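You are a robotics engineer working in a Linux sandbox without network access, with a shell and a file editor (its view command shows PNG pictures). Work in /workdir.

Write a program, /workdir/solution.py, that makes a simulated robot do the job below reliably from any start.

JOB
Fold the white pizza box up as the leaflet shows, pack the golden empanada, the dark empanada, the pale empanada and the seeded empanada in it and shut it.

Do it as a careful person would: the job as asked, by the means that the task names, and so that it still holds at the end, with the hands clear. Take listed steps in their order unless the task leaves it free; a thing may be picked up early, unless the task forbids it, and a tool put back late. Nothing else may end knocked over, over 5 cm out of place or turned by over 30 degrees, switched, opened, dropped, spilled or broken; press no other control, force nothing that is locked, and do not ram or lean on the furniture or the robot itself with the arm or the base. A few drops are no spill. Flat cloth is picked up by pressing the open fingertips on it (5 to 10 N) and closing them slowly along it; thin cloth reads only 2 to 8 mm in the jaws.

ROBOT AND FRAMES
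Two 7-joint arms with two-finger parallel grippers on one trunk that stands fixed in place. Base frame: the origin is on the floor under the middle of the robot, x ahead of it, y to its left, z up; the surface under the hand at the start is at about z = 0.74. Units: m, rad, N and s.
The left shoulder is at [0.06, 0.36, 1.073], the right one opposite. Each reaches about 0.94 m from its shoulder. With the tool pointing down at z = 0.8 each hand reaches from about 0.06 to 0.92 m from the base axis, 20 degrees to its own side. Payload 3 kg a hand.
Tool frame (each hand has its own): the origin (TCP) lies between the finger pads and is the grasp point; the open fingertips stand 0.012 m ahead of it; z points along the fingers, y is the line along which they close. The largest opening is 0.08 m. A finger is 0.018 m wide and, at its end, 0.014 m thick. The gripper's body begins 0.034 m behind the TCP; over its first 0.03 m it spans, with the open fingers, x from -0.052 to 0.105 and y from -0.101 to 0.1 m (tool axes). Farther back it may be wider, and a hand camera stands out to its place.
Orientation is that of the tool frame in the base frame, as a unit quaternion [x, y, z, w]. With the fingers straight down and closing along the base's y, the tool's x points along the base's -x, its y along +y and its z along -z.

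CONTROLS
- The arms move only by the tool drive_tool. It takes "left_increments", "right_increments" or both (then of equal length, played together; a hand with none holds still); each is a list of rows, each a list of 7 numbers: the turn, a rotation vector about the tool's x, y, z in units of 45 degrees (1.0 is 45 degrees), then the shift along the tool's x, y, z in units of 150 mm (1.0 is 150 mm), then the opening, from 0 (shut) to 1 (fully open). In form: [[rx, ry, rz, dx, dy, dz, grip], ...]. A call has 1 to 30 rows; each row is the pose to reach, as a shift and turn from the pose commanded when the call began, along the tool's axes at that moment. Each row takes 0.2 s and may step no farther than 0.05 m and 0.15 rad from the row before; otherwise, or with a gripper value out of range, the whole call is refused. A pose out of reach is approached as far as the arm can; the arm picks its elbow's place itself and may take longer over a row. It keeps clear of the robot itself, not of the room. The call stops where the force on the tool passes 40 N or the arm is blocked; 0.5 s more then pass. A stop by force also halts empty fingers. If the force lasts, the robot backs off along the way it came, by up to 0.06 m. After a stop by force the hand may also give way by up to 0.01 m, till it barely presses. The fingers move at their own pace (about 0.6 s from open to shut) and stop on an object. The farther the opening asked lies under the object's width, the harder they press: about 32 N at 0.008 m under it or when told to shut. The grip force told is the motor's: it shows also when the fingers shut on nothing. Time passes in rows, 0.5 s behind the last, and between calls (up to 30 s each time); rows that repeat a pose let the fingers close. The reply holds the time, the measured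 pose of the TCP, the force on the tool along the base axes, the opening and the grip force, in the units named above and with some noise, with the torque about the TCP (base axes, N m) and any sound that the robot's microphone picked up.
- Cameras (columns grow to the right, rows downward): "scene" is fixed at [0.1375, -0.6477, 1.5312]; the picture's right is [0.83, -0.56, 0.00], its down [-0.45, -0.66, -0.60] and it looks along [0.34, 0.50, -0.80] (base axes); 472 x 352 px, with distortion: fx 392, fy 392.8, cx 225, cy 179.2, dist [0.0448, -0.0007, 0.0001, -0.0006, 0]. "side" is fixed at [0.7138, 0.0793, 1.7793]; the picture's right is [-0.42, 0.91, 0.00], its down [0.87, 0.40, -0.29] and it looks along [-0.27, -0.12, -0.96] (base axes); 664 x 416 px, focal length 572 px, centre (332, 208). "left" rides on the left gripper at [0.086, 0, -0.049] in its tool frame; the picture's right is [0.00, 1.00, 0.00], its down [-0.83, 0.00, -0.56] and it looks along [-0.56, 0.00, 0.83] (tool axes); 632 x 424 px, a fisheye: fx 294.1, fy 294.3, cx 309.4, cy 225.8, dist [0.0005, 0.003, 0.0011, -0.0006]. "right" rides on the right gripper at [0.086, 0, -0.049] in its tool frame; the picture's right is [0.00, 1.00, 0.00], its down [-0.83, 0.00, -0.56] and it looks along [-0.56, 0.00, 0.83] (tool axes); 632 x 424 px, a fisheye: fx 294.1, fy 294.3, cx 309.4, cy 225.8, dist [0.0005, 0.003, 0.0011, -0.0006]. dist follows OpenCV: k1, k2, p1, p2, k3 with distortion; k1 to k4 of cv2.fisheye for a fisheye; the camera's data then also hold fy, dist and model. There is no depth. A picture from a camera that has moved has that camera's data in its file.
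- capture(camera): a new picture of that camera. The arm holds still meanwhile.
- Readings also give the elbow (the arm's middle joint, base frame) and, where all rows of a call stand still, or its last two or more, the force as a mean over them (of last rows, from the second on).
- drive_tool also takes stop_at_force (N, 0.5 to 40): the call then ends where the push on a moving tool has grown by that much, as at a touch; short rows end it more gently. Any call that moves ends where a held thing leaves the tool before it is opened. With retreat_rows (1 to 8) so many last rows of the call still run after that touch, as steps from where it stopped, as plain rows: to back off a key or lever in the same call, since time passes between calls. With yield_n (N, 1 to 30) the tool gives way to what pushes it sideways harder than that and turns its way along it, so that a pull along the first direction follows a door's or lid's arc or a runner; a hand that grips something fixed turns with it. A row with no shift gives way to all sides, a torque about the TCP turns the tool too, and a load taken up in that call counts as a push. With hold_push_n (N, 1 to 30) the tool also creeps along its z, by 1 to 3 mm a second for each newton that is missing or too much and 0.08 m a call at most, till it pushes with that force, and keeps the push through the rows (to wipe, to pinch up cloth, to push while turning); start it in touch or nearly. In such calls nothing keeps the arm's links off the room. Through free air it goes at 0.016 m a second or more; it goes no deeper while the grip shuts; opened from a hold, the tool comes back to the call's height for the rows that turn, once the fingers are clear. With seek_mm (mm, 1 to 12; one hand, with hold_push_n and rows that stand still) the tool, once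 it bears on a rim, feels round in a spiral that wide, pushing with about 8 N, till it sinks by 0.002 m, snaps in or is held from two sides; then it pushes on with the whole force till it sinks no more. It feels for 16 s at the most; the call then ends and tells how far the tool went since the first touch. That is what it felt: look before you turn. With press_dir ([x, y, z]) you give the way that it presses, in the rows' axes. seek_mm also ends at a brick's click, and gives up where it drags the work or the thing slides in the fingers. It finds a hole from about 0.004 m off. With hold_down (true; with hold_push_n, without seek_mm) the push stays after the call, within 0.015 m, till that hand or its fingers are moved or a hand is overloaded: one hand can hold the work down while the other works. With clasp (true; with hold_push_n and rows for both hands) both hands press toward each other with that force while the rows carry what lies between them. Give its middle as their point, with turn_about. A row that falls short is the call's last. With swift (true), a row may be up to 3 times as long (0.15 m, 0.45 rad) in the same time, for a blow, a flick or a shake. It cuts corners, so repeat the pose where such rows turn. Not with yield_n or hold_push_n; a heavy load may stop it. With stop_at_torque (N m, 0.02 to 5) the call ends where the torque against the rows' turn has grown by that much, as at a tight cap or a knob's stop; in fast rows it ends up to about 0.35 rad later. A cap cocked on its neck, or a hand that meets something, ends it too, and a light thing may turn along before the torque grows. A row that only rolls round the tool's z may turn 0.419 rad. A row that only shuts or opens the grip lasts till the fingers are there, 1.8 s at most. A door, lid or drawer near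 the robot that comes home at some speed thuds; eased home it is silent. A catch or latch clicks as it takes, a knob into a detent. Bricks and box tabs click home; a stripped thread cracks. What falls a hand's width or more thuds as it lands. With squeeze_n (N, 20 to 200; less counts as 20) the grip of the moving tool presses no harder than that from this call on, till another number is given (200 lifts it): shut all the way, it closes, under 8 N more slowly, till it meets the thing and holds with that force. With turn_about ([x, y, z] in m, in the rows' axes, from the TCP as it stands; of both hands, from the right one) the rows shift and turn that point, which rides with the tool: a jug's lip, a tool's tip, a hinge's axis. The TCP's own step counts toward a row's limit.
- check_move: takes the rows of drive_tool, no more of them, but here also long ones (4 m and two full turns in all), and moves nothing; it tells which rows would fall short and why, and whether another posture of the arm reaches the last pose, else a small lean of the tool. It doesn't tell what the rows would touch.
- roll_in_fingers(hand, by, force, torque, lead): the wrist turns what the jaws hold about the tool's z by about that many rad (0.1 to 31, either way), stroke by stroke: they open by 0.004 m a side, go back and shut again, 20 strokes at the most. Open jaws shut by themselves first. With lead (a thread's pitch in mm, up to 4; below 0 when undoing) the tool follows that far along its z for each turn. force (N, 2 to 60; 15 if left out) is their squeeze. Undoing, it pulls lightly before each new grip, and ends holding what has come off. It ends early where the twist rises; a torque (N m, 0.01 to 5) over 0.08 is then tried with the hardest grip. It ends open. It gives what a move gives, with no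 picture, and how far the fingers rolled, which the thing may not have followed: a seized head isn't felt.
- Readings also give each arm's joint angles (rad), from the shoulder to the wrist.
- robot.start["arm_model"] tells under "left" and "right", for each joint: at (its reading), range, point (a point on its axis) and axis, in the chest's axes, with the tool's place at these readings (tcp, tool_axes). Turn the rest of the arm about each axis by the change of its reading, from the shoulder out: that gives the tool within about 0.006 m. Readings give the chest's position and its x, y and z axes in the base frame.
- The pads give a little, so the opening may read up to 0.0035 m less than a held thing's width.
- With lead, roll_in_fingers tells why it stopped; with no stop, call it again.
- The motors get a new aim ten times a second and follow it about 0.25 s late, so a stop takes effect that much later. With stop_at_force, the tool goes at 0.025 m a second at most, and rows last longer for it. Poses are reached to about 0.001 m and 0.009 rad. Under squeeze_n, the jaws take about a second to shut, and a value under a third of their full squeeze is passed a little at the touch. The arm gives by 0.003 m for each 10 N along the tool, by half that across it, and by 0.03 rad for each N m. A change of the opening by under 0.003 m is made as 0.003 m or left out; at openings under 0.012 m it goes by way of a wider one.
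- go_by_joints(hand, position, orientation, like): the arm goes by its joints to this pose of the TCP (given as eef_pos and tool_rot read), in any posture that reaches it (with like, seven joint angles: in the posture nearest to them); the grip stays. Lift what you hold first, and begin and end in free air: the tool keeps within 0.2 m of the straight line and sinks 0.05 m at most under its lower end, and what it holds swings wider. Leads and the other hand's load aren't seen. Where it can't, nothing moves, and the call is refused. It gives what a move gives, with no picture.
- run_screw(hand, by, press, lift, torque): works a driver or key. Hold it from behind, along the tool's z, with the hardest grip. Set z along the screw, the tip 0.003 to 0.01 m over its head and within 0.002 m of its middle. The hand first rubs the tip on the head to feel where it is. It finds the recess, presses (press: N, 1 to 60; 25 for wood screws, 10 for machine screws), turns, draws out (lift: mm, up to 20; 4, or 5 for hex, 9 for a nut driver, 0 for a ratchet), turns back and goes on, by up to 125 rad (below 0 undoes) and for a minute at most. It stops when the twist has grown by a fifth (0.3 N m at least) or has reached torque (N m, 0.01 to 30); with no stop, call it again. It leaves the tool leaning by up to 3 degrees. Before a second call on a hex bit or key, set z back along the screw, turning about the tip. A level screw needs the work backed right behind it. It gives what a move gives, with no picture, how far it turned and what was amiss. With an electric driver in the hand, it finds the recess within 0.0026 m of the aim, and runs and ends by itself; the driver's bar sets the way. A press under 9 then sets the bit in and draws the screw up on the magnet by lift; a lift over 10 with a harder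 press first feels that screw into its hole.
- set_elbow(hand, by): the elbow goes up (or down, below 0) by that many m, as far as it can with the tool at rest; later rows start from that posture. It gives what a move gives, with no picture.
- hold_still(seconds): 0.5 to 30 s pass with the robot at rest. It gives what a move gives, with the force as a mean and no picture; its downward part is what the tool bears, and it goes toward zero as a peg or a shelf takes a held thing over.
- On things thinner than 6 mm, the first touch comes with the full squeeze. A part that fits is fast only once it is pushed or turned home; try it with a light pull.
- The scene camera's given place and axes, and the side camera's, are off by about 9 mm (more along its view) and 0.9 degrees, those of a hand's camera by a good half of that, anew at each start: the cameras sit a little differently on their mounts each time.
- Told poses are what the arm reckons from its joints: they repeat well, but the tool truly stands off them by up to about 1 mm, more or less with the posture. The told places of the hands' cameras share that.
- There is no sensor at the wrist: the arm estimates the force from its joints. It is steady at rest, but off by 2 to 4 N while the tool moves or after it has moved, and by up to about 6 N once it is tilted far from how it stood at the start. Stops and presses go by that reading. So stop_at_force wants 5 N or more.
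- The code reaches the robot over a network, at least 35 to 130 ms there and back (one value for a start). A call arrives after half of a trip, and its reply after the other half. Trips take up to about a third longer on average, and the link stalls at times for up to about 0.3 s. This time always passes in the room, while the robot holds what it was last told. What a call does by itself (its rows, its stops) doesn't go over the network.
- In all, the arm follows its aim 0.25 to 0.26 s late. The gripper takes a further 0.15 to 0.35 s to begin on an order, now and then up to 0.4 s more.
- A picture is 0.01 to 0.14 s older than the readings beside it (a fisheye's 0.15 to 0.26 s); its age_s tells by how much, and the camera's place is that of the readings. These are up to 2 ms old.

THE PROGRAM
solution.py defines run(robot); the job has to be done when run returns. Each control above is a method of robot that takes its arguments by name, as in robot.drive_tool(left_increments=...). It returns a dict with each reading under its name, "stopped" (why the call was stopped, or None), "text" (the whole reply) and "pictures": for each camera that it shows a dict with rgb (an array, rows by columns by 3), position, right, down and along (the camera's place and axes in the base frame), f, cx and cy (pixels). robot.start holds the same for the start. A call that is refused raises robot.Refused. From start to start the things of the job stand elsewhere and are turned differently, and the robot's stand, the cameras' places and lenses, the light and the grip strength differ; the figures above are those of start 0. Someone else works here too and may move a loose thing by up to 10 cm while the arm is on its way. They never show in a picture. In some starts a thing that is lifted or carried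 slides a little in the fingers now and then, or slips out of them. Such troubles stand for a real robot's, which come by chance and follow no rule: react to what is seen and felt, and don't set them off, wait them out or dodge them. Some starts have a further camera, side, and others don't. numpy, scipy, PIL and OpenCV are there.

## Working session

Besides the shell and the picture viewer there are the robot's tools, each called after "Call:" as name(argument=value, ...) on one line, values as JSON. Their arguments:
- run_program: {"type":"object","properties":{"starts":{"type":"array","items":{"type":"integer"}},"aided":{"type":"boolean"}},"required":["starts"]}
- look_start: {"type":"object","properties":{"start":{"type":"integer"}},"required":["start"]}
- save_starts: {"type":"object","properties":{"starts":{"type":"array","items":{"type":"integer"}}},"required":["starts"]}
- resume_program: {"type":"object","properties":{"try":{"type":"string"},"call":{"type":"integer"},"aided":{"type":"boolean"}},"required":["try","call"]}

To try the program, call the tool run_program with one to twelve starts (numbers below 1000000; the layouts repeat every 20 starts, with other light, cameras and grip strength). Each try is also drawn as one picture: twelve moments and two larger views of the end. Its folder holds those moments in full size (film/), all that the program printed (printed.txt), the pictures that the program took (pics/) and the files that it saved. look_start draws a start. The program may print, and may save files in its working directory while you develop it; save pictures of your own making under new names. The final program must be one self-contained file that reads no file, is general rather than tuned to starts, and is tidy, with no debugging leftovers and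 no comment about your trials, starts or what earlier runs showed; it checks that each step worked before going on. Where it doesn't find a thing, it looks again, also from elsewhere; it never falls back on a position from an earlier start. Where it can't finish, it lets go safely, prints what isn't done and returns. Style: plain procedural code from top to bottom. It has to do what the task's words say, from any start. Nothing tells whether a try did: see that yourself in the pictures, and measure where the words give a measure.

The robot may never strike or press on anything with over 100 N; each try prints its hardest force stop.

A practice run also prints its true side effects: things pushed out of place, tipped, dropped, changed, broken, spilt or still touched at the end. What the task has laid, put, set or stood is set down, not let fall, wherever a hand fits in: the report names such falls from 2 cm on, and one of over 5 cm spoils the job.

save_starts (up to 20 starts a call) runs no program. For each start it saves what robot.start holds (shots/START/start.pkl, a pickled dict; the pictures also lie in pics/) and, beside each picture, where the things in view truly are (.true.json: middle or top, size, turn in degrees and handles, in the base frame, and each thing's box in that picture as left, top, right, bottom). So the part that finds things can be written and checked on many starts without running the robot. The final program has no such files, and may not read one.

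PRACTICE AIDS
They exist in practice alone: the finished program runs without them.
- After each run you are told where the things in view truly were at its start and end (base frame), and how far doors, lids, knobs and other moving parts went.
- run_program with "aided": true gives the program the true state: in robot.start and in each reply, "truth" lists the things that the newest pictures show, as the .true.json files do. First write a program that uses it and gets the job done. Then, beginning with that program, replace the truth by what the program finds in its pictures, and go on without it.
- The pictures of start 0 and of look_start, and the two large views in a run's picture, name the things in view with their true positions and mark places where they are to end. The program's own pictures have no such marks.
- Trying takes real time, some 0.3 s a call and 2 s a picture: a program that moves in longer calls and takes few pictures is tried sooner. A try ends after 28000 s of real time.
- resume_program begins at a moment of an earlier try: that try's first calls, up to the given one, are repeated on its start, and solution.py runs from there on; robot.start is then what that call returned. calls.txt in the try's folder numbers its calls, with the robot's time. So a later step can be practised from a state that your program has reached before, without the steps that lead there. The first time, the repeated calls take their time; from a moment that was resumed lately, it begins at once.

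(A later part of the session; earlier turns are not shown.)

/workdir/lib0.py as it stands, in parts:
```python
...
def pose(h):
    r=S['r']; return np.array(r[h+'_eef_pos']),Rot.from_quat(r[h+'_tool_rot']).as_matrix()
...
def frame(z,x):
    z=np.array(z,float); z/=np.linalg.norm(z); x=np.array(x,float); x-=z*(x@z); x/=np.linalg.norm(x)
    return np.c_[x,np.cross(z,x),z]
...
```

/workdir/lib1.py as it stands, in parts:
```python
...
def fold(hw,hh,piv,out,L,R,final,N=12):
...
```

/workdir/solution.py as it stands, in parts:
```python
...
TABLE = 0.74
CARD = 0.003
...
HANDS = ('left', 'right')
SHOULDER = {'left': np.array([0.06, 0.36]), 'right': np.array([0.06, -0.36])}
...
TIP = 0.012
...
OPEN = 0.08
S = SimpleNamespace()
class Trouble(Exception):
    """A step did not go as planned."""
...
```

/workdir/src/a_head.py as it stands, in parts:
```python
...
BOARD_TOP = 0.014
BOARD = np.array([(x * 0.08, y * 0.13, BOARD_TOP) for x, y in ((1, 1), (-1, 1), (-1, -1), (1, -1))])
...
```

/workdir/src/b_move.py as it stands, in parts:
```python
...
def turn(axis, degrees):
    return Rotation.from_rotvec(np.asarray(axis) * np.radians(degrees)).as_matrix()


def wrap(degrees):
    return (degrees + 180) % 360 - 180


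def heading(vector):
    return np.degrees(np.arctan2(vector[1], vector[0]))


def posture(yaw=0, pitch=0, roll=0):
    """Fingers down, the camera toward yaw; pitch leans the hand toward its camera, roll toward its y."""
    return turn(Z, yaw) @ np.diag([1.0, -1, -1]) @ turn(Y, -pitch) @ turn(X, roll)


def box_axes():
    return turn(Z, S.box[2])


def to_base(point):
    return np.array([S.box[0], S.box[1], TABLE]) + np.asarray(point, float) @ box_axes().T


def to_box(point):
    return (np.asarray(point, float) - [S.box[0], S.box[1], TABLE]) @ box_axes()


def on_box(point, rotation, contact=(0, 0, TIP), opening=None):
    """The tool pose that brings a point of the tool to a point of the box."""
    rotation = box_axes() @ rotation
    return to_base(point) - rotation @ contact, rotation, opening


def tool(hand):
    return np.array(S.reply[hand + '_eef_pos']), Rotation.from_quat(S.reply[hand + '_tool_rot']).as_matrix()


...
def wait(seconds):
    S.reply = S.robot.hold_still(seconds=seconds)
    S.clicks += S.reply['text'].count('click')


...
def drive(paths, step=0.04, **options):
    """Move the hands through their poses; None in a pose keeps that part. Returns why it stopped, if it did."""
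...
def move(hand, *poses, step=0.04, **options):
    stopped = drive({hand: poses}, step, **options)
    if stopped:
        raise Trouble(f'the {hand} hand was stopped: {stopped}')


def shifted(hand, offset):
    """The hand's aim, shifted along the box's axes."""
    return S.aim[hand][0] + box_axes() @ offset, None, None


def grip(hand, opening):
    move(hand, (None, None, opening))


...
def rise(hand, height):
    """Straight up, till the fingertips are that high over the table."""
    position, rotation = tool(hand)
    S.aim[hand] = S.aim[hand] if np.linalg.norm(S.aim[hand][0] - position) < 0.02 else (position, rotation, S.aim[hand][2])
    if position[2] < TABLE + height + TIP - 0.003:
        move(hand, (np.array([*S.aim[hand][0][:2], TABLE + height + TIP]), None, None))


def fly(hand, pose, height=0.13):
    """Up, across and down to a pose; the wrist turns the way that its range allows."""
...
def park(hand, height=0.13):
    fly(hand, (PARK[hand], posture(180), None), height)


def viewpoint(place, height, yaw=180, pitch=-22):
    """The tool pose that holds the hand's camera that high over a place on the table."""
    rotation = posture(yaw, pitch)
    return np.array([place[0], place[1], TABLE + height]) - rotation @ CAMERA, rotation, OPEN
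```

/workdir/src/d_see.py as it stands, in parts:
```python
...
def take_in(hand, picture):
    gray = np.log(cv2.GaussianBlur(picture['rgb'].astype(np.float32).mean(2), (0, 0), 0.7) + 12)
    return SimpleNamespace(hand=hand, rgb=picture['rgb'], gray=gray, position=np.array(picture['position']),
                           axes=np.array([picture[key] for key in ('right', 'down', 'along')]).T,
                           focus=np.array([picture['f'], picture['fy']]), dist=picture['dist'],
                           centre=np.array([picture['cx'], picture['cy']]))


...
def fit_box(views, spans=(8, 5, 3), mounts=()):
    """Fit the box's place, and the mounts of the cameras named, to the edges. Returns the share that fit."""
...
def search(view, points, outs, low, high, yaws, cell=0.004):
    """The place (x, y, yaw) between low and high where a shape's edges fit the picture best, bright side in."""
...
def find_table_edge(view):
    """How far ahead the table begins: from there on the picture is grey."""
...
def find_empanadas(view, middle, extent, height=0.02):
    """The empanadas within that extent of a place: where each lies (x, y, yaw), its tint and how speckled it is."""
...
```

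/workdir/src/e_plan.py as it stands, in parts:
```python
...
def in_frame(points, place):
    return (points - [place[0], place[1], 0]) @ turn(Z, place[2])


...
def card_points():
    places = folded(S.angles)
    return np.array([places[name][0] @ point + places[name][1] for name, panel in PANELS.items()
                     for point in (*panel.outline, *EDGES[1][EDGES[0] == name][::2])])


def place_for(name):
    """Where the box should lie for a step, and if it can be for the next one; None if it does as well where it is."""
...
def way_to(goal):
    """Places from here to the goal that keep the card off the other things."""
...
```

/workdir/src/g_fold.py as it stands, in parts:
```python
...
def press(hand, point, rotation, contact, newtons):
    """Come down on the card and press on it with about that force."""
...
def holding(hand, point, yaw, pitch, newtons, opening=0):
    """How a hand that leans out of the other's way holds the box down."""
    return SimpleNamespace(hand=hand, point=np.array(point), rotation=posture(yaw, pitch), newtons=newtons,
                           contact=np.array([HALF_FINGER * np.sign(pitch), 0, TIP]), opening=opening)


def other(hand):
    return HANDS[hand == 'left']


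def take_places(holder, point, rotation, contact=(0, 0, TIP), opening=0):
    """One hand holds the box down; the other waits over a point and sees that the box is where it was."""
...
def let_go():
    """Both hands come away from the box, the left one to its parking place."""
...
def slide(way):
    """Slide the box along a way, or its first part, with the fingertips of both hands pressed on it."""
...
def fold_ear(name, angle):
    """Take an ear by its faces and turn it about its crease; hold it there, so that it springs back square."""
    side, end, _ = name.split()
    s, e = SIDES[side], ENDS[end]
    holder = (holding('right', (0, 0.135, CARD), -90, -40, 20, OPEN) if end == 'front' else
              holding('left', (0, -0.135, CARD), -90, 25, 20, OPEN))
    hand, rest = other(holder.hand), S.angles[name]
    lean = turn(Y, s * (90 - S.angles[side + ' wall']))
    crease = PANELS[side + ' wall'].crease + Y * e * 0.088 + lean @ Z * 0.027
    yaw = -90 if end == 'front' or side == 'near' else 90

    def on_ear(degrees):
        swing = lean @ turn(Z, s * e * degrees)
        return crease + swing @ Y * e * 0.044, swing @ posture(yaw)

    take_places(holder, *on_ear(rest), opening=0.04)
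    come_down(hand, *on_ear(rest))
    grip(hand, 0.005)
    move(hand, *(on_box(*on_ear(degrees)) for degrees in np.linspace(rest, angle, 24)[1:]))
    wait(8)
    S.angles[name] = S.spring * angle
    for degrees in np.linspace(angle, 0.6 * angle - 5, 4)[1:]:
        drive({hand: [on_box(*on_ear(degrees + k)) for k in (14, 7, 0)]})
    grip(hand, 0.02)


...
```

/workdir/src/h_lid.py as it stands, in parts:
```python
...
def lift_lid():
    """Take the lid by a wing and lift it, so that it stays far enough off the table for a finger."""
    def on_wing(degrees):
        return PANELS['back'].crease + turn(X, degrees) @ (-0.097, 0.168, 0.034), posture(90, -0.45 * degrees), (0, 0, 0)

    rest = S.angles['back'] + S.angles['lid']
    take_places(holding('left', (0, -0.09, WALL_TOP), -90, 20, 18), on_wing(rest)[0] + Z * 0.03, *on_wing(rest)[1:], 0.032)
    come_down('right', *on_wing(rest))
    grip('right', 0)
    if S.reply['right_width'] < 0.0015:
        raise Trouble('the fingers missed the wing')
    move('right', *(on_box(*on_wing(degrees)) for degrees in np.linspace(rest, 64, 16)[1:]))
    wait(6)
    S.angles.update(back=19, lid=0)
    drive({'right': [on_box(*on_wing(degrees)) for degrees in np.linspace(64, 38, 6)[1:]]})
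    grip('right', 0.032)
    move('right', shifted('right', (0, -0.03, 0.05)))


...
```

```bash
cd /workdir; cat > src/f_look.py <<'E'


# ---------------------------------------------------------------- looking

SURVEY = {'right': (((0.44, -0.22), 0.42, 180, -22), ((0.45, -0.22), 0.42, 180, 0),
                    ((0.48, -0.34), 0.36, 270, -15), ((0.48, -0.06), 0.36, 100, -15)),
          'left': (((0.50, 0.22), 0.42, 180, -22), ((0.46, -0.10), 0.40, 180, -22),
                   ((0.48, -0.02), 0.36, 80, -15), ((0.44, -0.20), 0.36, 230, -10))}


def ceiling():
    """How high the fingertips have to be to pass over the box."""
    return max(0.12, card_points()[:, 2].max() + 0.075)


def view_from(hand, place, height, yaw=180, pitch=-22):
    fly(hand, viewpoint(place, height, yaw, pitch), ceiling())
    return snap(hand)


def survey():
    """Find the table's edge, the leaflet, the board and the flat blank, and measure on it how the cameras sit."""
    for _ in range(3):
        views = {}
        for hand, places in SURVEY.items():
            park(other(hand), 0.26)
            views[hand] = [view_from(hand, *place) for place in places]
        park('left', 0.26)
        S.mount = {hand: np.zeros(6) for hand in HANDS}
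        _, S.box = max((search(view, EDGES[1] + Z * CARD / 2, EDGES[3], (0.3, -0.5), (0.75, 0.15), range(0, 360, 2))
                        for view in (views['right'][0], views['left'][1])), key=lambda hit: hit[0])
        if fit_box(views['right'] + views['left'][1:], (12, 8, 5, 3, 3), HANDS) > 0.85:
            break
    else:
        raise Trouble('the flat box is not to be found')
    S.table_edge = find_table_edge(views['right'][0])
    _, S.leaflet = max(map(find_leaflet, (views['right'][1], views['left'][1])), key=lambda hit: hit[0])
    _, S.board = max(map(find_board, views['left'][:2]), key=lambda hit: hit[0])


def look():
    """Measure from above where the box lies and how its creases stand."""
    view = view_from('right', to_base((0, 0.06, 0)), max(0.34, ceiling() + 0.12), 90 + (S.box[2] + 90) % 180)
    measure(view)


def bring_to(stage):
    """Slide the box to where the arms can do that step."""
    for _ in range(6):
        goal = place_for(stage)
        if goal is None:
            return
        try:
            slide(way_to(goal))
        except Trouble as trouble:
            print(trouble)
        let_go()
        look()
    raise Trouble(f'the box does not get to its place for the {stage}')
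E
cat > src/i_pack.py <<'E'


# ---------------------------------------------------------------- packing

KINDS = ('golden', 'dark', 'pale', 'seeded')
SLOTS = np.array([(-0.042, 0.036, 0), (0.042, 0.036, 180), (-0.042, -0.031, 0), (0.042, -0.031, 180)])
CARRY = 0.075


def kind_of(empanada):
    if empanada.tint > 0.85:
        return 'pale'
    return 'seeded' if empanada.specks > 0.027 else 'dark' if empanada.tint < 0.695 else 'golden'


def in_box(place):
    """Where a place on the table (x, y, yaw) lies in the box's frame."""
    return np.array([*to_box((*place[:2], TABLE))[:2], place[2] - S.box[2]])


def ground(place):
    """How high what lies at that place rests over the table."""
    if np.all(np.abs(in_frame(np.array([*place[:2], 0]), S.board))[:2] < BOARD[0, :2]):
        return BOARD_TOP
    return CARD if np.all(np.abs(in_box(place)[:2]) < PANELS['floor'].outline.max(0)[:2]) else 0


def over(place, height, yaw, opening=None):
    return np.array([place[0], place[1], TABLE + height + TIP]), posture(yaw), opening


def holds():
    return S.reply['left_grasp_force'] > 1.2 and S.reply['left_width'] > 0.035


def nearest_empanada(view, place, extent):
    found = find_empanadas(view, place, extent, ground(place) + 0.01)
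    found = [empanada for empanada in found if np.linalg.norm(empanada.place[:2] - place[:2]) < extent]
    if not found:
        raise Trouble('the empanada is no longer there')
    return min(found, key=lambda empanada: np.linalg.norm(empanada.place[:2] - place[:2]))


def pick(place):
    """Take the empanada there across its middle, softly. Returns the hand's turn against it."""
    flip = min((0, 180), key=lambda flip: abs(wrap(place[2] + flip - heading(place[:2] - SHOULDER['left']) - 138)))
    yaw = place[2] + flip
    view = view_from('left', place[:2] + turn(Z, yaw)[:2, 0] * 0.035, 0.2, yaw, 0)
    place = nearest_empanada(view, place, 0.03).place
    yaw += wrap(2 * (place[2] - yaw)) / 2
    fly('left', over(place, CARRY, yaw, 0.066), CARRY)
    if np.linalg.norm(nearest_empanada(snap('left'), place, 0.03).place[:2] - place[:2]) > 0.007:
        raise Trouble('the empanada has moved')
    move('left', over(place, ground(place) + 0.035, yaw))
    move('left', over(place, ground(place) + 0.005, yaw), stop_at_force=6)
    for opening in np.arange(0.0455, 0.04, -0.001):
        grip('left', opening)
        wait(0.6)
        if S.reply['left_grasp_force'] > 2.8:
            break
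        grip('left', 0.056)
    else:
        raise Trouble('the fingers find no empanada')
    rise('left', CARRY)
    return wrap(yaw - place[2])


def put(slot, flip):
    """Carry the empanada over the front wall and set it down on the box's floor."""
    place, yaw = to_base((*slot[:2], 0)), S.box[2] + slot[2] + flip
    for stop in (to_base((slot[0], -0.16, 0)), place):
        if not holds():
            raise Trouble('the empanada has slipped out')
        fly('left', over(stop, CARRY, yaw), CARRY)
    move('left', over(place, CARD + 0.0065, yaw), stop_at_force=7)
    grip('left', 0.056)
    rise('left', CARRY)


def look_into_box():
    """The empanadas in the box, each with its place in the box's frame."""
    view = view_from('left', to_base((0, -0.03, 0)), 0.3, S.box[2])
    measure(view)
    found = find_empanadas(view, S.box, 0.1, CARD + 0.01)
    return [empanada for empanada in found if ground(empanada.place) == CARD]


def find_loose():
    """The empanadas outside the box, in the order in which they are to be packed."""
    for middle in (S.board[:2], (S.board[:2] + S.box[:2]) / 2, S.board[:2] + (0.1, 0.05), S.board[:2] - (0.1, -0.05)):
        view = view_from('left', middle, 0.34)
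        found = [empanada for empanada in find_empanadas(view, middle, 0.25, BOARD_TOP + 0.01)
                 if ground(empanada.place) != CARD]
        if found:
            return sorted(found, key=lambda empanada: KINDS.index(kind_of(empanada)))
    raise Trouble('an empanada is not to be found')


def pack():
    """Fill the four places in the box, the back row first."""
    park('right', ceiling())
    for _ in range(12):
        packed = look_into_box()
        taken = [min(range(len(SLOTS)), key=lambda k: np.linalg.norm(SLOTS[k, :2] - in_box(empanada.place)[:2]))
                 for empanada in packed]
        free = [slot for k, slot in enumerate(SLOTS) if k not in taken]
        if len(packed) >= len(KINDS):
            park('left', ceiling())
            return
        try:
            put(free[0], pick(find_loose()[0].place))
        except Trouble as trouble:
            print(trouble)
            grip('left', 0.058)
    raise Trouble('the empanadas do not get into the box')
E
cat > src/z_run.py <<'E'


# ---------------------------------------------------------------- the job

def work(stage, action, done):
    """Do a step at its place, and again till the picture shows that it has worked."""
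    for _ in range(4):
        if done():
            return
        bring_to(stage)
        try:
            action()
        except Trouble as trouble:
            print(trouble)
        let_go()
        look()
    if not done():
        raise Trouble(f'the step "{stage}" does not work')


def crease(name, stage, fold, least, aim):
    """Overfold a panel by as much as it springs back, and by more if it then still stands short."""
    def action():
        angle = min(max(aim / S.spring, tried + (aim - S.angles[name]) / S.spring if tried else 0), 172)
        fold(name, angle)
        held.append(angle)

    held = []
    tried = 0
    work(stage, action, lambda: S.angles[name] >= least)


def run(robot):
    S.robot, S.reply, S.clicks, S.spring = robot, robot.start, 0, 0.565
    S.box, S.angles = np.array([0.5, -0.2, 180.0]), dict.fromkeys(PANELS, 0.0)
    S.aim = {hand: (*tool(hand), OPEN) for hand in HANDS}
    survey()
    look()
    for side in SIDES:
        crease(side + ' wall', side + ' wall', fold_up, 82, 88)
    for side in SIDES:
        for end in ENDS:
            crease(f'{side} {end} ear', side + ' ears', fold_ear, 78, 83 if end == 'front' else 85)
    work('front', fold_front, lambda: S.clicks >= 2)
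    for side in SIDES:
        crease(side + ' wing', side + ' wing', fold_up, 87, 90)
    crease('flap', 'lid', fold_up, 70, 78)
    work('lid', lift_lid, lambda: S.angles['back'] + S.angles['lid'] > 15)
    work('lid', raise_back, lambda: S.angles['back'] > 28)
    pack()
    look()
    work('lid', shut_lid, lambda: S.angles['back'] + S.angles['lid'] > 176)
    park('right', ceiling())
E
cat > src/dev_hook.py <<'E'


# ================================================================ development only
import pickle, os, time, traceback
np.set_printoptions(precision=3, suppress=True, linewidth=200)
DATA = []
NAMES = {'right side': 'near wall', 'left side': 'far wall', 'front wall': 'front', 'wall top': 'top', 'inner wall': 'inner',
         'back wall': 'back', 'lid': 'lid', 'lid flap': 'flap', 'right lid wing': 'near wing', 'left lid wing': 'far wing',
         'right front ear': 'near front ear', 'left front ear': 'far front ear', 'right back ear': 'near back ear', 'left back ear': 'far back ear'}
SHORT = dict(zip(NAMES.values(), 'nW fW F T I Bk Lid Fl nG fG nF fF nB fB'.split()))
def named(truth): return {t['name'].replace('white pizza box', '').strip() or 'box': t for t in truth or []}
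def truebox(T):
    b = T['box']; a = np.radians(b['yaw']); c = np.array(b['centre'][:2])
    M = {'front wall': (0, -.0916), 'right side': (.1015, 0), 'left side': (-.1015, 0), 'back wall': (0, .0916)}
    A = np.array([(0, 0)] + [M[k] for k in M if k in T], float); Q = np.array([c] + [T[k]['pivot'][:2] for k in M if k in T]); A0 = A - A.mean(0); Q0 = Q - Q.mean(0)
    if len(A) >= 4: a = np.arctan2((A0[:, 0] * Q0[:, 1] - A0[:, 1] * Q0[:, 0]).sum(), (A0 * Q0).sum())
    c = Q.mean(0) - turn(Z, np.degrees(a))[:2, :2] @ A.mean(0)
    return np.r_[c, np.degrees(a) % 360]
def trueangles(T): return {NAMES[k]: T[k]['now'] for k in NAMES if k in T}
def fmt(A): return ' '.join(f'{SHORT[k]}{A[k]:.0f}' for k in SHORT if k in A and abs(A[k]) > 0.9)
def snap(hand):
    wait(0.5); r = S.robot.capture(camera=hand); view = take_in(hand, r['pictures'][hand])
    view.T = named(r.get('truth')); view.pic = r['pictures'][hand]
    view.rec = dict(hand=hand, pic=view.pic, T=view.T, box=S.box.copy(), angles=dict(S.angles), call=S.robot.n, tag=traceback.extract_stack()[-2].name,
                    stack=[f.name for f in traceback.extract_stack()[-6:-1]], aim=dict(S.aim), mount=dict(getattr(S, 'mount', {})))
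    DATA.append(view.rec); return view
class Counted:
    def __init__(s, robot): s.r = robot; s.n = 0; s.start = robot.start; s.Refused = robot.Refused
    def __getattr__(s, name):
        def call(**kw):
            s.n += 1; r = getattr(s.r, name)(**kw)
            extra = [l for l in r.get('text', '').split('\n') if not l.startswith(('time', 'left_', 'right_', 'chest', 'left joints', 'right joints', 'stops so far'))]
            if extra and name != 'capture': print(f'   !{s.n}', ' '.join(extra).replace('out of reach, approached as far as the arm can', 'OOR').replace('; the commanded pose is now the measured one', '')[:150], [f.name for f in traceback.extract_stack()[-6:-1] if f.name not in ('drive', 'move')])
            return r
        return call
def dump():
    pickle.dump(DATA, open('data.pkl', 'wb'))
def checkpoint():
    st = {k: v for k, v in vars(S).items() if k not in ('robot', 'reply', 'fit')}
    pickle.dump(st, open(f'state_{S.robot.n + S.offset}.pkl', 'wb'))
def logged(f):
    def g(*a, **k):
        print(f'[{S.robot.n + S.offset}] {f.__name__}', *[np.round(x, 3) if not isinstance(x, str) else x for x in a if not isinstance(x, SimpleNamespace) and np.size(x) < 5], *([a[0][-1]] if f.__name__ == 'slide' else []))
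        return f(*a, **k)
    return g
for _n in ('slide', 'fold_up', 'fold_ear', 'fold_front', 'lift_lid', 'raise_back', 'shut_lid', 'pick', 'put'): globals()[_n] = logged(globals()[_n])
_look = look
def look():
    _look(); checkpoint()
_survey = survey
def survey():
    if RESUME:
        vars(S).update(pickle.load(open(RESUME, 'rb'))); S.offset = int(RESUME.split('_')[-1][:-4]); return
    _survey(); print('survey', S.box, 'leaflet', S.leaflet, 'board', S.board, 'edge', S.table_edge)
    if 'box' in DATA[0]['T']: print('   true', truebox(DATA[0]['T']))
_run = run
def run(robot):
    S.offset = 0
    try: _run(Counted(robot))
    except Exception: traceback.print_exc(limit=-3, file=__import__('sys').stdout)
    finally: dump()
E
cat > src/dev_truth.py <<'E'
def full_truth(view):
    T = dict(view.T)
    for cam in ('scene', 'left'):
        if len(trueangles(T)) < 14 or 'box' not in T: T = {**named(S.robot.capture(camera=cam)['truth']), **T}
    view.rec['T'] = T
    return T
def measure(view):
    T = full_truth(view); b = truebox(T); d = in_box(b); S.box = b; S.angles.update(trueangles(T))
    print('   look', b, 'off', np.round(d[:2] * 1000, 1), round(wrap(d[2]), 1), fmt(S.angles), 'miss', [SHORT[k] for k in SHORT if k not in trueangles(T)] or '')
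def check_box(hand):
    view = snap(hand)
    if 'box' not in view.T: print('   check: no box in truth'); return
    d = in_box(truebox(view.T))
    if np.abs(d[:2]).max() > 0.003 or abs(wrap(d[2])) > 1.5: raise Trouble(f'the box has moved {d}')
E
cat > build.sh <<'E'
#!/bin/bash
# usage: build.sh final | dev [extra files...]   (RESUME=path/state_N.pkl)
cd /workdir/src; cat [a-c]_*.py d_see.py [e-z]_*.py > ../solution.py
if [ "$1" != final ]; then shift; echo "RESUME = '$RESUME'" >> ../solution.py; cat dev_hook.py "$@" >> ../solution.py; fi
cd ..; python3 -m py_compile solution.py; python3 -m pyflakes solution.py 2>/dev/null | grep -v redefinition; wc -l solution.py
E
chmod +x build.sh
python3 - <<'E'
import re
p='/workdir/src/g_fold.py'; s=open(p).read()
s=s.replace("""    move(hand, *(on_box(*on_ear(degrees)) for degrees in np.linspace(rest, angle, 24)[1:]))
    wait(8)
    S.angles[name] = S.spring * angle
    for degrees in np.linspace(angle, 0.6 * angle - 5, 4)[1:]:
        drive({hand: [on_box(*on_ear(degrees + k)) for k in (14, 7, 0)]})
""","""    follow(hand, [on_box(*on_ear(degrees)) for degrees in np.linspace(rest, angle, 24)[1:]])
    wait(8)
    S.angles[name] = S.spring * angle
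    follow(hand, [on_box(*on_ear(degrees)) for degrees in np.linspace(angle, 0.6 * angle - 5, 10)[1:]])
""")
open(p,'w').write(s)
p='/workdir/src/h_lid.py'; s=open(p).read()
s=s.replace("""    drive({'right': [on_box(*on_wing(degrees)) for degrees in np.linspace(64, 38, 6)[1:]]})
""","""    follow('right', [on_box(*on_wing(degrees)) for degrees in np.linspace(64, 38, 6)[1:]])
""")
open(p,'w').write(s)
p='/workdir/src/b_move.py'; s=open(p).read()
s=s.replace('''def shifted(hand, offset):''','''def follow(hand, poses):
    """A move with card lying loose between the pads: where it comes off one, the call ends, and the move goes on."""
    while poses and (stopped := drive({hand: poses})):
        if 'left the tool' not in stopped:
            raise Trouble(f'the {hand} hand was stopped: {stopped}')
        poses = poses[1 + np.argmin([np.linalg.norm(pose[0] - tool(hand)[0]) for pose in poses]):]


def shifted(hand, offset):''')
open(p,'w').write(s)
E
ls src; ./build.sh dev dev_truth.py; python3 --version
```

```text
a_head.py
b_move.py
c_model.py
d_see.py
dev_hook.py
dev_survey.py
dev_truth.py
e_plan.py
f_look.py
g_fold.py
h_lid.py
i_pack.py
z_run.py
1183 solution.py
Python 3.13.15
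```

```bash
cd /workdir; python3 - <<'E'
p='/workdir/src/z_run.py'; s=open(p).read()
a=s.index('def crease'); b=s.index('def run')
s=s[:a]+'''def crease(name, stage, fold, least, aim):
    """Overfold a panel by as much as it springs back, and by more if it then still stands short."""
    def action():
        angle = min(held[-1] * aim / S.angles[name] if S.angles[name] > 0.45 * held[-1] else aim / S.spring, 172)
        fold(name, angle)
        held.append(angle)

    held = [np.inf]
    work(stage, action, lambda: S.angles[name] >= least)


'''+s[b:]
open(p,'w').write(s)
E
./build.sh dev dev_truth.py
```

```text
1182 solution.py
```

Call:
run_program(starts=[18], aided=true)

```text
start 18: the program ran to its end; ended at 775 s after 408 calls; force stops 5, the hardest at 49 N; side effects: none; picture: runs/048_start18/film.png
truly, at the start (base frame, m): white pizza box middle [0.542, -0.082, 0.741], turned 177.0 degrees; golden empanada middle [0.73, 0.349, 0.767], turned -169.0 degrees; white pizza box inside top [0.542, -0.084, 0.743], turned 177.0 degrees; dark empanada middle [0.708, 0.426, 0.767], turned -162.0 degrees; pale empanada middle [0.613, 0.318, 0.767], turned -160.0 degrees; seeded empanada middle [0.594, 0.396, 0.767], turned -167.0 degrees; serving board middle [0.661, 0.375, 0.747], turned 105.0 degrees; white pizza box left side middle [0.669, -0.088, 0.741], turned to 0.0 degrees (shut 90.0, open 0.0); white pizza box back wall middle [0.537, -0.199, 0.741], turned to -0.0 degrees (shut 90.0, open 0.0); white pizza box left back ear middle [0.663, -0.205, 0.741], turned to 0.0 degrees (shut 90.0, open 0.0); white pizza box front wall middle [0.548, 0.035, 0.741], turned to -0.0 degrees (shut 90.0, open 0.0); white pizza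 box left front ear middle [0.675, 0.029, 0.741], turned to -0.0 degrees (shut 90.0, open 0.0); white pizza box wall top middle [0.549, 0.064, 0.741], turned to -0.0 degrees (shut 90.0, open 0.0); white pizza box right side middle [0.415, -0.076, 0.741], turned to 0.0 degrees (shut 90.0, open 0.0); white pizza box right back ear middle [0.41, -0.192, 0.741], turned to 0.0 degrees (shut 90.0, open 0.0); white pizza box inner wall middle [0.551, 0.092, 0.741], turned to -0.0 degrees (shut 90.0, open 0.0)
truly, at the end (base frame, m): white pizza box middle [0.528, -0.23, 0.741], turned 177.0 degrees; golden empanada middle [0.73, 0.349, 0.767], turned -169.0 degrees; white pizza box inside top [0.528, -0.232, 0.743], turned 177.0 degrees; dark empanada middle [0.708, 0.426, 0.767], turned -162.0 degrees; pale empanada middle [0.613, 0.318, 0.767], turned -160.0 degrees; seeded empanada middle [0.594, 0.396, 0.767], turned -167.0 degrees; white pizza box left back ear middle [0.598, -0.323, 0.768], turned to 86.4 degrees (shut 90.0, open 0.0); white pizza box left side middle [0.631, -0.235, 0.767], turned to 87.4 degrees (shut 90.0, open 0.0); white pizza box inner wall middle [0.533, -0.131, 0.798], turned to 63.4 degrees (shut 90.0, open 0.0); white pizza box right back ear middle [0.45, -0.316, 0.768], turned to 86.9 degrees (shut 90.0, open 0.0); white pizza box back wall middle [0.522, -0.347, 0.742], turned to 0.1 degrees (shut 90.0, open 0.0); white pizza box left front ear middle [0.606, -0.143, 0.768], turned to 85.4 degrees (shut 90.0, open 0.0); white pizza box wall top middle [0.534, -0.108, 0.785], turned to 43.5 degrees (shut 90.0, open 0.0); white pizza box right side middle [0.426, -0.225, 0.767], turned to 88.8 degrees (shut 90.0, open 0.0); white pizza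 box front wall middle [0.533, -0.123, 0.762], turned to 52.3 degrees (shut 90.0, open 0.0); white pizza box right front ear middle [0.46, -0.136, 0.768], turned to 86.4 degrees (shut 90.0, open 0.0)
truly, parts that move: white pizza box left side turns from 90 (shut) to 0 (open) degrees: 0 at the start, 0 to 146.8 on the way, 87.4 at the end; white pizza box back wall turns from 90 (shut) to 0 (open) degrees: -0 at the start, -0.2 to 0.3 on the way, 0.1 at the end; white pizza box left back ear turns from 90 (shut) to 0 (open) degrees: 0 at the start, -27.9 to 148.6 on the way, 86.4 at the end; white pizza box front wall turns from 90 (shut) to 0 (open) degrees: -0 at the start, -0 to 93 on the way, 52.3 at the end; white pizza box left front ear turns from 90 (shut) to 0 (open) degrees: -0 at the start, -27.9 to 144.1 on the way, 85.4 at the end; white pizza box wall top turns from 90 (shut) to 0 (open) degrees: -0 at the start, -0.2 to 81.9 on the way, 43.5 at the end; white pizza box right side turns from 90 (shut) to 0 (open) degrees: 0 at the start, 0 to 149.4 on the way, 88.8 at the end; white pizza box right back ear turns from 90 (shut) to 0 (open) degrees: 0 at the start, -38.9 to 148.4 on the way, 86.9 at the end
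s ['T', 'I', 'Fl', 'nG']
[194] fold_ear near back ear 150.442
   look [  0.525  -0.224 178.063] off [-0.2 -0. ] -0.0 nW80 fW86 nF83 fF-13 nB87 fB-13 miss ['T', 'I', 'Fl', 'nG']
[215] fold_ear far front ear 146.903
   look [  0.525  -0.225 178.063] off [-0.   0.2] 0.0 nW80 fW83 nF83 fF84 nB87 fB-13 miss ['T', 'I', 'Fl', 'nG']
[236] fold_ear far back ear 150.442
   look [  0.525  -0.225 178.224] off [-0.2  0.2] 0.2 nW80 fW80 nF83 fF84 nB87 fB86 miss ['T', 'I', 'Fl', 'nG']
[258] fold_front
   !291 stopped in row 2 (left hand): the force on the tool passed its limit at 49 N (the readings are from after the stop) ['work', 'g', 'fold_front']
the left hand was stopped: stopped in row 2 (left hand): the force on the tool passed its limit at 49 N (the readings are from after the stop); the commanded pose is now the measured one
   look [  0.527  -0.229 177.928] off [-1.5  3.8] -0.3 nW83 fW83 F52 T25 I18 nF86 fF85 nB87 fB86 miss ['Lid', 'Fl', 'nG', 'fG']
[303] fold_front
   look [  0.527  -0.228 177.773] off [ 0.  -0.4] -0.2 nW89 fW87 F49 T44 I63 nF86 fF85 nB87 fB86 miss ['Lid', 'Fl', 'nG', 'fG']
[348] fold_front
   !368 stopped in row 2 (left hand): the force on the tool passed its limit at 48 N (the readings are from after the stop) ['work', 'g', 'fold_front']
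the left hand was stopped: stopped in row 2 (left hand): the force on the tool passed its limit at 48 N (the readings are from after the stop); the commanded pose is now the measured one
   look [  0.527  -0.229 177.633] off [-0.6  0.6] -0.1 nW89 fW87 F52 T44 I63 nF86 fF85 nB87 fB86 miss ['Lid', 'Fl', 'nG', 'fG']
[378] fold_front
   !398 stopped in row 2 (left hand): the force on the tool passed its limit at 47 N (the readings are from after the stop) ['work', 'g', 'fold_front']
the left hand was stopped: stopped in row 2 (left hand): the force on the tool passed its limit at 47 N (the readings are from after the stop); the commanded pose is now the measured one
   look [  0.528  -0.23  177.315] off [-0.8  1. ] -0.3 nW89 fW87 F52 T44 I63 nF86 fF85 nB87 fB86 miss ['Lid', 'Fl', 'nG', 'fG']
Traceback (most recent call last):
  File "solution.py", line 1166, in run
    try: _run(Counted(robot))
         ~~~~^^^^^^^^^^^^^^^^
  File "solution.py", line 1097, in run
    work('front', fold_front, lambda: S.clicks >= 2)
    ~~~~^^^^^^^^^^^^^^^^^^^^^^^^^^^^^^^^^^^^^^^^^^^^
  File "solution.py", line 1072, in work
    raise Trouble(f'the step "{stage}" does not work')
<run_path>.Trouble: the step "front" does not work
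```

```bash
cd /workdir; head -40 runs/048_start18/printed.txt | cut -c1-220; sed -n 255,302p runs/048_start18/calls.txt | cut -c1-200; ls runs/048_start18 runs/048_start18/film
```

```text
survey [  0.541  -0.081 177.248] leaflet [ 0.86 -0.05  0.  ] board [  0.654   0.368 105.   ] edge 0.372
   true [  0.542  -0.082 177.202]
   look [  0.542  -0.082 177.182] off [-0.9  0.3] -0.1  miss ['I', 'Fl', 'nG', 'nF']
[33] slide [  0.52  -0.2  152.  ]
   !44 stopped in row 13 (right hand): the force on the tool passed its limit at 40 N (the readings are from after the stop) ['work', 'bring_to', 'g', 'slide']
the box does not slide
   look [  0.531  -0.162 159.269] off [  8.  -38.8] 7.3  miss ['T', 'I', 'Fl', 'nF']
[53] fold_up near wall 155.752
   look [  0.533  -0.163 159.497] off [-1.9 -0.1] 0.2 nW88 nB-19 miss ['I', 'Fl', 'nG', 'nF']
[77] fold_up far wall 155.752
   look [  0.536  -0.165 159.42 ] off [-3.1  1. ] -0.1 nW88 nB-19 miss ['I', 'Fl', 'nG', 'nF']
[105] fold_up far wall 155.752
   look [  0.537  -0.167 159.497] off [-2.   1.4] 0.1 nW88 fW87 fF-13 nB-19 fB-13 miss ['I', 'Fl', 'nG', 'nF']
[132] slide [  0.52  -0.23 182.  ]
   !144 stopped in row 7 (right hand): the force on the tool passed its limit at 40 N (the readings are from after the stop) ['work', 'bring_to', 'g', 'slide']
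the box does not slide
   look [  0.536  -0.173 169.422] off [-18.  -56.6] -12.6 nW88 fW87 fF-13 nB-19 fB-13 miss ['T', 'I', 'Fl', 'nF']
[153] slide [  0.52  -0.23 182.  ]
   look [  0.524  -0.224 178.224] off [-4.4 -5.6] -3.8 nW88 fW86 fF-13 nB-19 fB-13 miss ['I', 'Fl', 'nG', 'nF']
[173] fold_ear near front ear 146.903
   look [  0.525  -0.224 178.069] off [-0.6  0.2] -0.2 nW84 fW86 nF83 fF-13 nB-19 fB-13 miss ['T', 'I', 'Fl', 'nG']
[194] fold_ear near back ear 150.442
   look [  0.525  -0.224 178.063] off [-0.2 -0. ] -0.0 nW80 fW86 nF83 fF-13 nB87 fB-13 miss ['T', 'I', 'Fl', 'nG']
[215] fold_ear far front ear 146.903
   look [  0.525  -0.225 178.063] off [-0.   0.2] 0.0 nW80 fW83 nF83 fF84 nB87 fB-13 miss ['T', 'I', 'Fl', 'nG']
[236] fold_ear far back ear 150.442
   look [  0.525  -0.225 178.224] off [-0.2  0.2] 0.2 nW80 fW80 nF83 fF84 nB87 fB86 miss ['T', 'I', 'Fl', 'nG']
[258] fold_front
   !291 stopped in row 2 (left hand): the force on the tool passed its limit at 49 N (the readings are from after the stop) ['work', 'g', 'fold_front']
the left hand was stopped: stopped in row 2 (left hand): the force on the tool passed its limit at 49 N (the readings are from after the stop); the commanded pose is now the measured one
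   look [  0.527  -0.229 177.928] off [-1.5  3.8] -0.3 nW83 fW83 F52 T25 I18 nF86 fF85 nB87 fB86 miss ['Lid', 'Fl', 'nG', 'fG']
[303] fold_front
   look [  0.527  -0.228 177.773] off [ 0.  -0.4] -0.2 nW89 fW87 F49 T44 I63 nF86 fF85 nB87 fB86 miss ['Lid', 'Fl', 'nG', 'fG']
[348] fold_front
   !368 stopped in row 2 (left hand): the force on the tool passed its limit at 48 N (the readings are from after the stop) ['work', 'g', 'fold_front']
the left hand was stopped: stopped in row 2 (left hand): the force on the tool passed its limit at 48 N (the readings are from after the stop); the commanded pose is now the measured one
   look [  0.527  -0.229 177.633] off [-0.6  0.6] -0.1 nW89 fW87 F52 T44 I63 nF86 fF85 nB87 fB86 miss ['Lid', 'Fl', 'nG', 'fG']
[378] fold_front
   !398 stopped in row 2 (left hand): the force on the tool passed its limit at 47 N (the readings are from after the stop) ['work', 'g', 'fold_front']
the left hand was stopped: stopped in row 2 (left hand): the force on the tool passed its limit at 47 N (the readings are from after the stop); the commanded pose is now the measured one
255 515.1 s hold_still
256 515.2 s capture
257 515.3 s capture
258 515.4 s capture
259 519.2 s drive_tool
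260 522.8 s drive_tool
261 526.1 s drive_tool
262 527.5 s drive_tool
263 528.3 s drive_tool
264 529.4 s hold_still
265 529.5 s capture
266 532.8 s drive_tool
267 534.0 s drive_tool
268 534.8 s drive_tool
269 535.6 s drive_tool
270 537.5 s drive_tool
271 538.3 s drive_tool
272 539.1 s drive_tool
273 539.9 s drive_tool
274 541.1 s drive_tool
275 544.5 s drive_tool
276 548.1 s hold_still
277 549.1 s drive_tool
278 550.7 s drive_tool
279 552.2 s drive_tool
280 555.8 s drive_tool
281 560.6 s drive_tool
282 567.2 s hold_still
283 568.2 s drive_tool
284 569.2 s drive_tool
285 570.2 s drive_tool
286 571.0 s drive_tool
287 571.9 s drive_tool
288 573.0 s drive_tool
289 574.5 s drive_tool
290 575.5 s drive_tool
291 576.4 s drive_tool
292 577.6 s drive_tool
293 579.3 s drive_tool
294 583.5 s drive_tool
295 584.6 s hold_still
296 585.5 s drive_tool
297 588.9 s drive_tool
298 590.0 s hold_still
299 590.9 s drive_tool
300 592.0 s hold_still
301 592.1 s capture
302 592.2 s capture
runs/048_start18:
calls.txt
data.pkl
film
film.png
pics
printed.txt
solution.py
state_105.pkl
state_132.pkl
state_153.pkl
state_173.pkl
state_194.pkl
state_215.pkl
state_236.pkl
state_258.pkl
state_303.pkl
state_33.pkl
state_348.pkl
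state_378.pkl
state_408.pkl
state_53.pkl
state_77.pkl

runs/048_start18/film:
00_0s.png
01_38s.png
02_83s.png
03_117s.png
04_171s.png
05_257s.png
06_339s.png
07_468s.png
08_544s.png
09_624s.png
10_718s.png
11_775s.png
```

View /workdir/runs/048_start18/film.png

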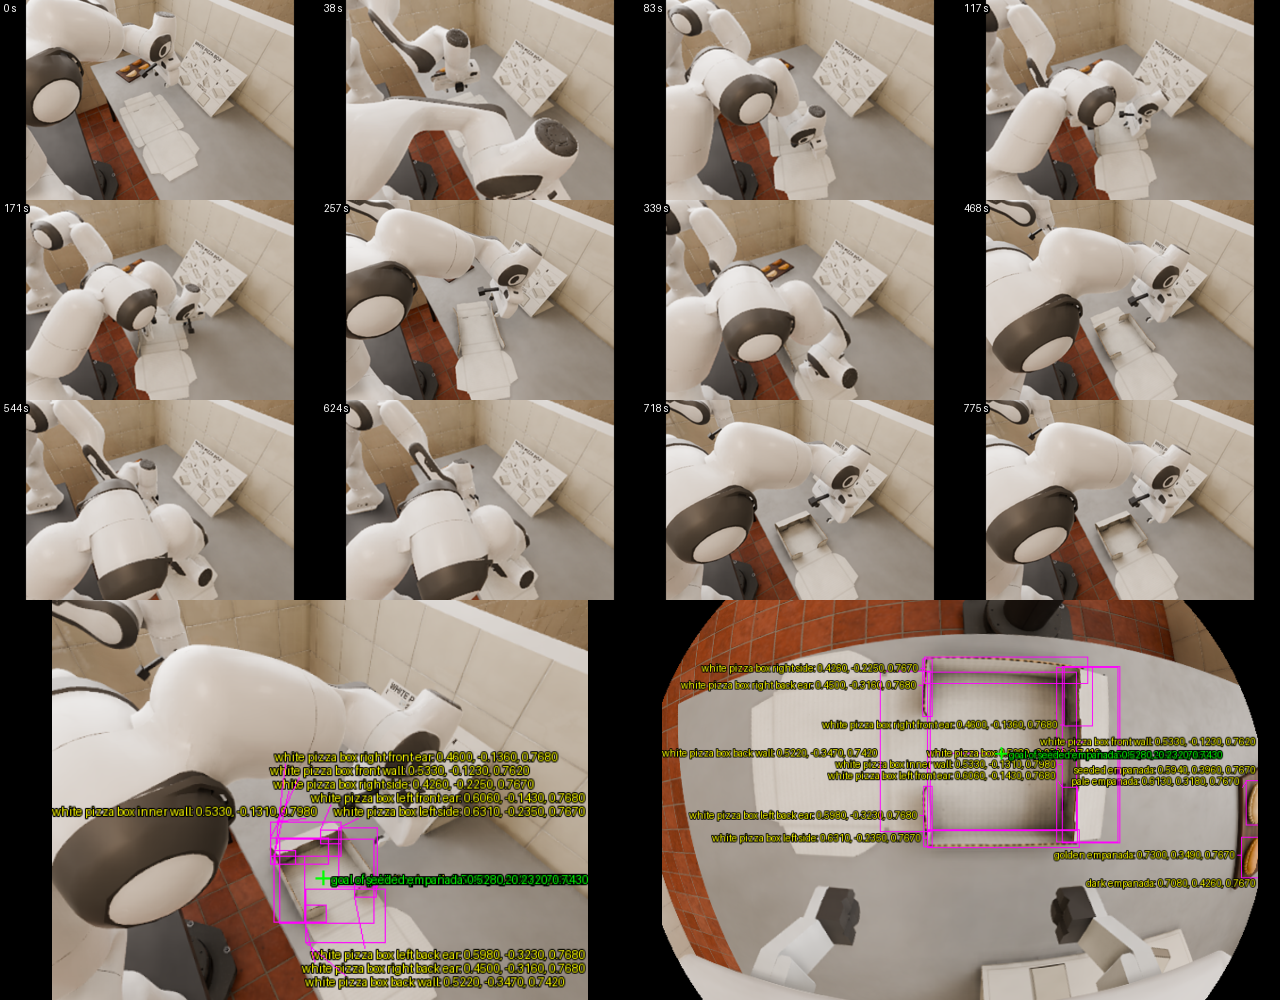

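```bash
cd /workdir
python3 - <<'E'
p='/workdir/src/dev_hook.py'; s=open(p).read()
s=s.replace("""            return r
        return call""","""            if TRACE and name != 'capture' and any(f.name in TRACE for f in traceback.extract_stack()):
                T = named(r.get('truth')); b = truebox(T) if 'box' in T else None
                hs = ' '.join(f"{h[0].upper()}{np.round(to_box(np.array(r[h + '_eef_pos']) + Rotation.from_quat(r[h + '_tool_rot']).as_matrix()[:, 2] * TIP) * 1000, 1)}f{np.round(np.array(r[h + '_ft_force']) @ box_axes()).astype(int)}w{r[h + '_width'] * 1000:.0f}" for h in HANDS)
                A = trueangles(T); A = {k: v for k, v in A.items() if not ONLY or SHORT[k] in ONLY}
                print(f'  {s.n + S.offset}', fmt(A), '' if b is None else f'b{np.round(in_box(b)[:2] * 1000).astype(int)}{wrap(b[2] - S.box[2]):.0f}', hs.replace('  ', ' ').replace('[ ', '[').replace('  ', ' '))
            if STOP_AT and s.n >= STOP_AT: raise SystemError('enough')
            return r
        return call""")
s=s.replace("DATA = []","DATA = []; TRACE = (); ONLY = (); STOP_AT = 0")
open(p,'w').write(s)
E
cat > src/dev_x.py <<'E'
def look():
    S.robot.capture(camera='right')
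def slide(way):
    way = way[np.abs(way[:, 2] - way[0, 2]) < 55]
    twist = 180 - (way[0, 2] + way[-1, 2]) / 2
    points = {hand: turn(Z, twist) @ (s * 0.045, -s * 0.118, CARD) for hand, s in zip(HANDS, (1, -1))}
    print(points, way)
    take_places(holding('left', points['left'], twist, 0, 6), points['right'], posture(twist))
    press('right', points['right'], posture(twist), Z * TIP, 6)
    grips = {hand: (to_box(S.aim[hand][0]), box_axes().T @ S.aim[hand][1]) for hand in HANDS}
    for S.box in way[1:]:
        st = drive({hand: [on_box(*grips[hand], contact=(0, 0, 0))] for hand in HANDS}, step=0.014)
        print('      ', S.reply['left_elbow'], S.reply['right_elbow'], S.reply['left_joint angles'], S.reply['right_joint angles'])
        if st: break
    raise SystemError
TRACE = ('slide',)
E
RESUME=/workdir/runs/048_start18/state_33.pkl ./build.sh dev dev_truth.py dev_x.py
```

```text
1204 solution.py
```

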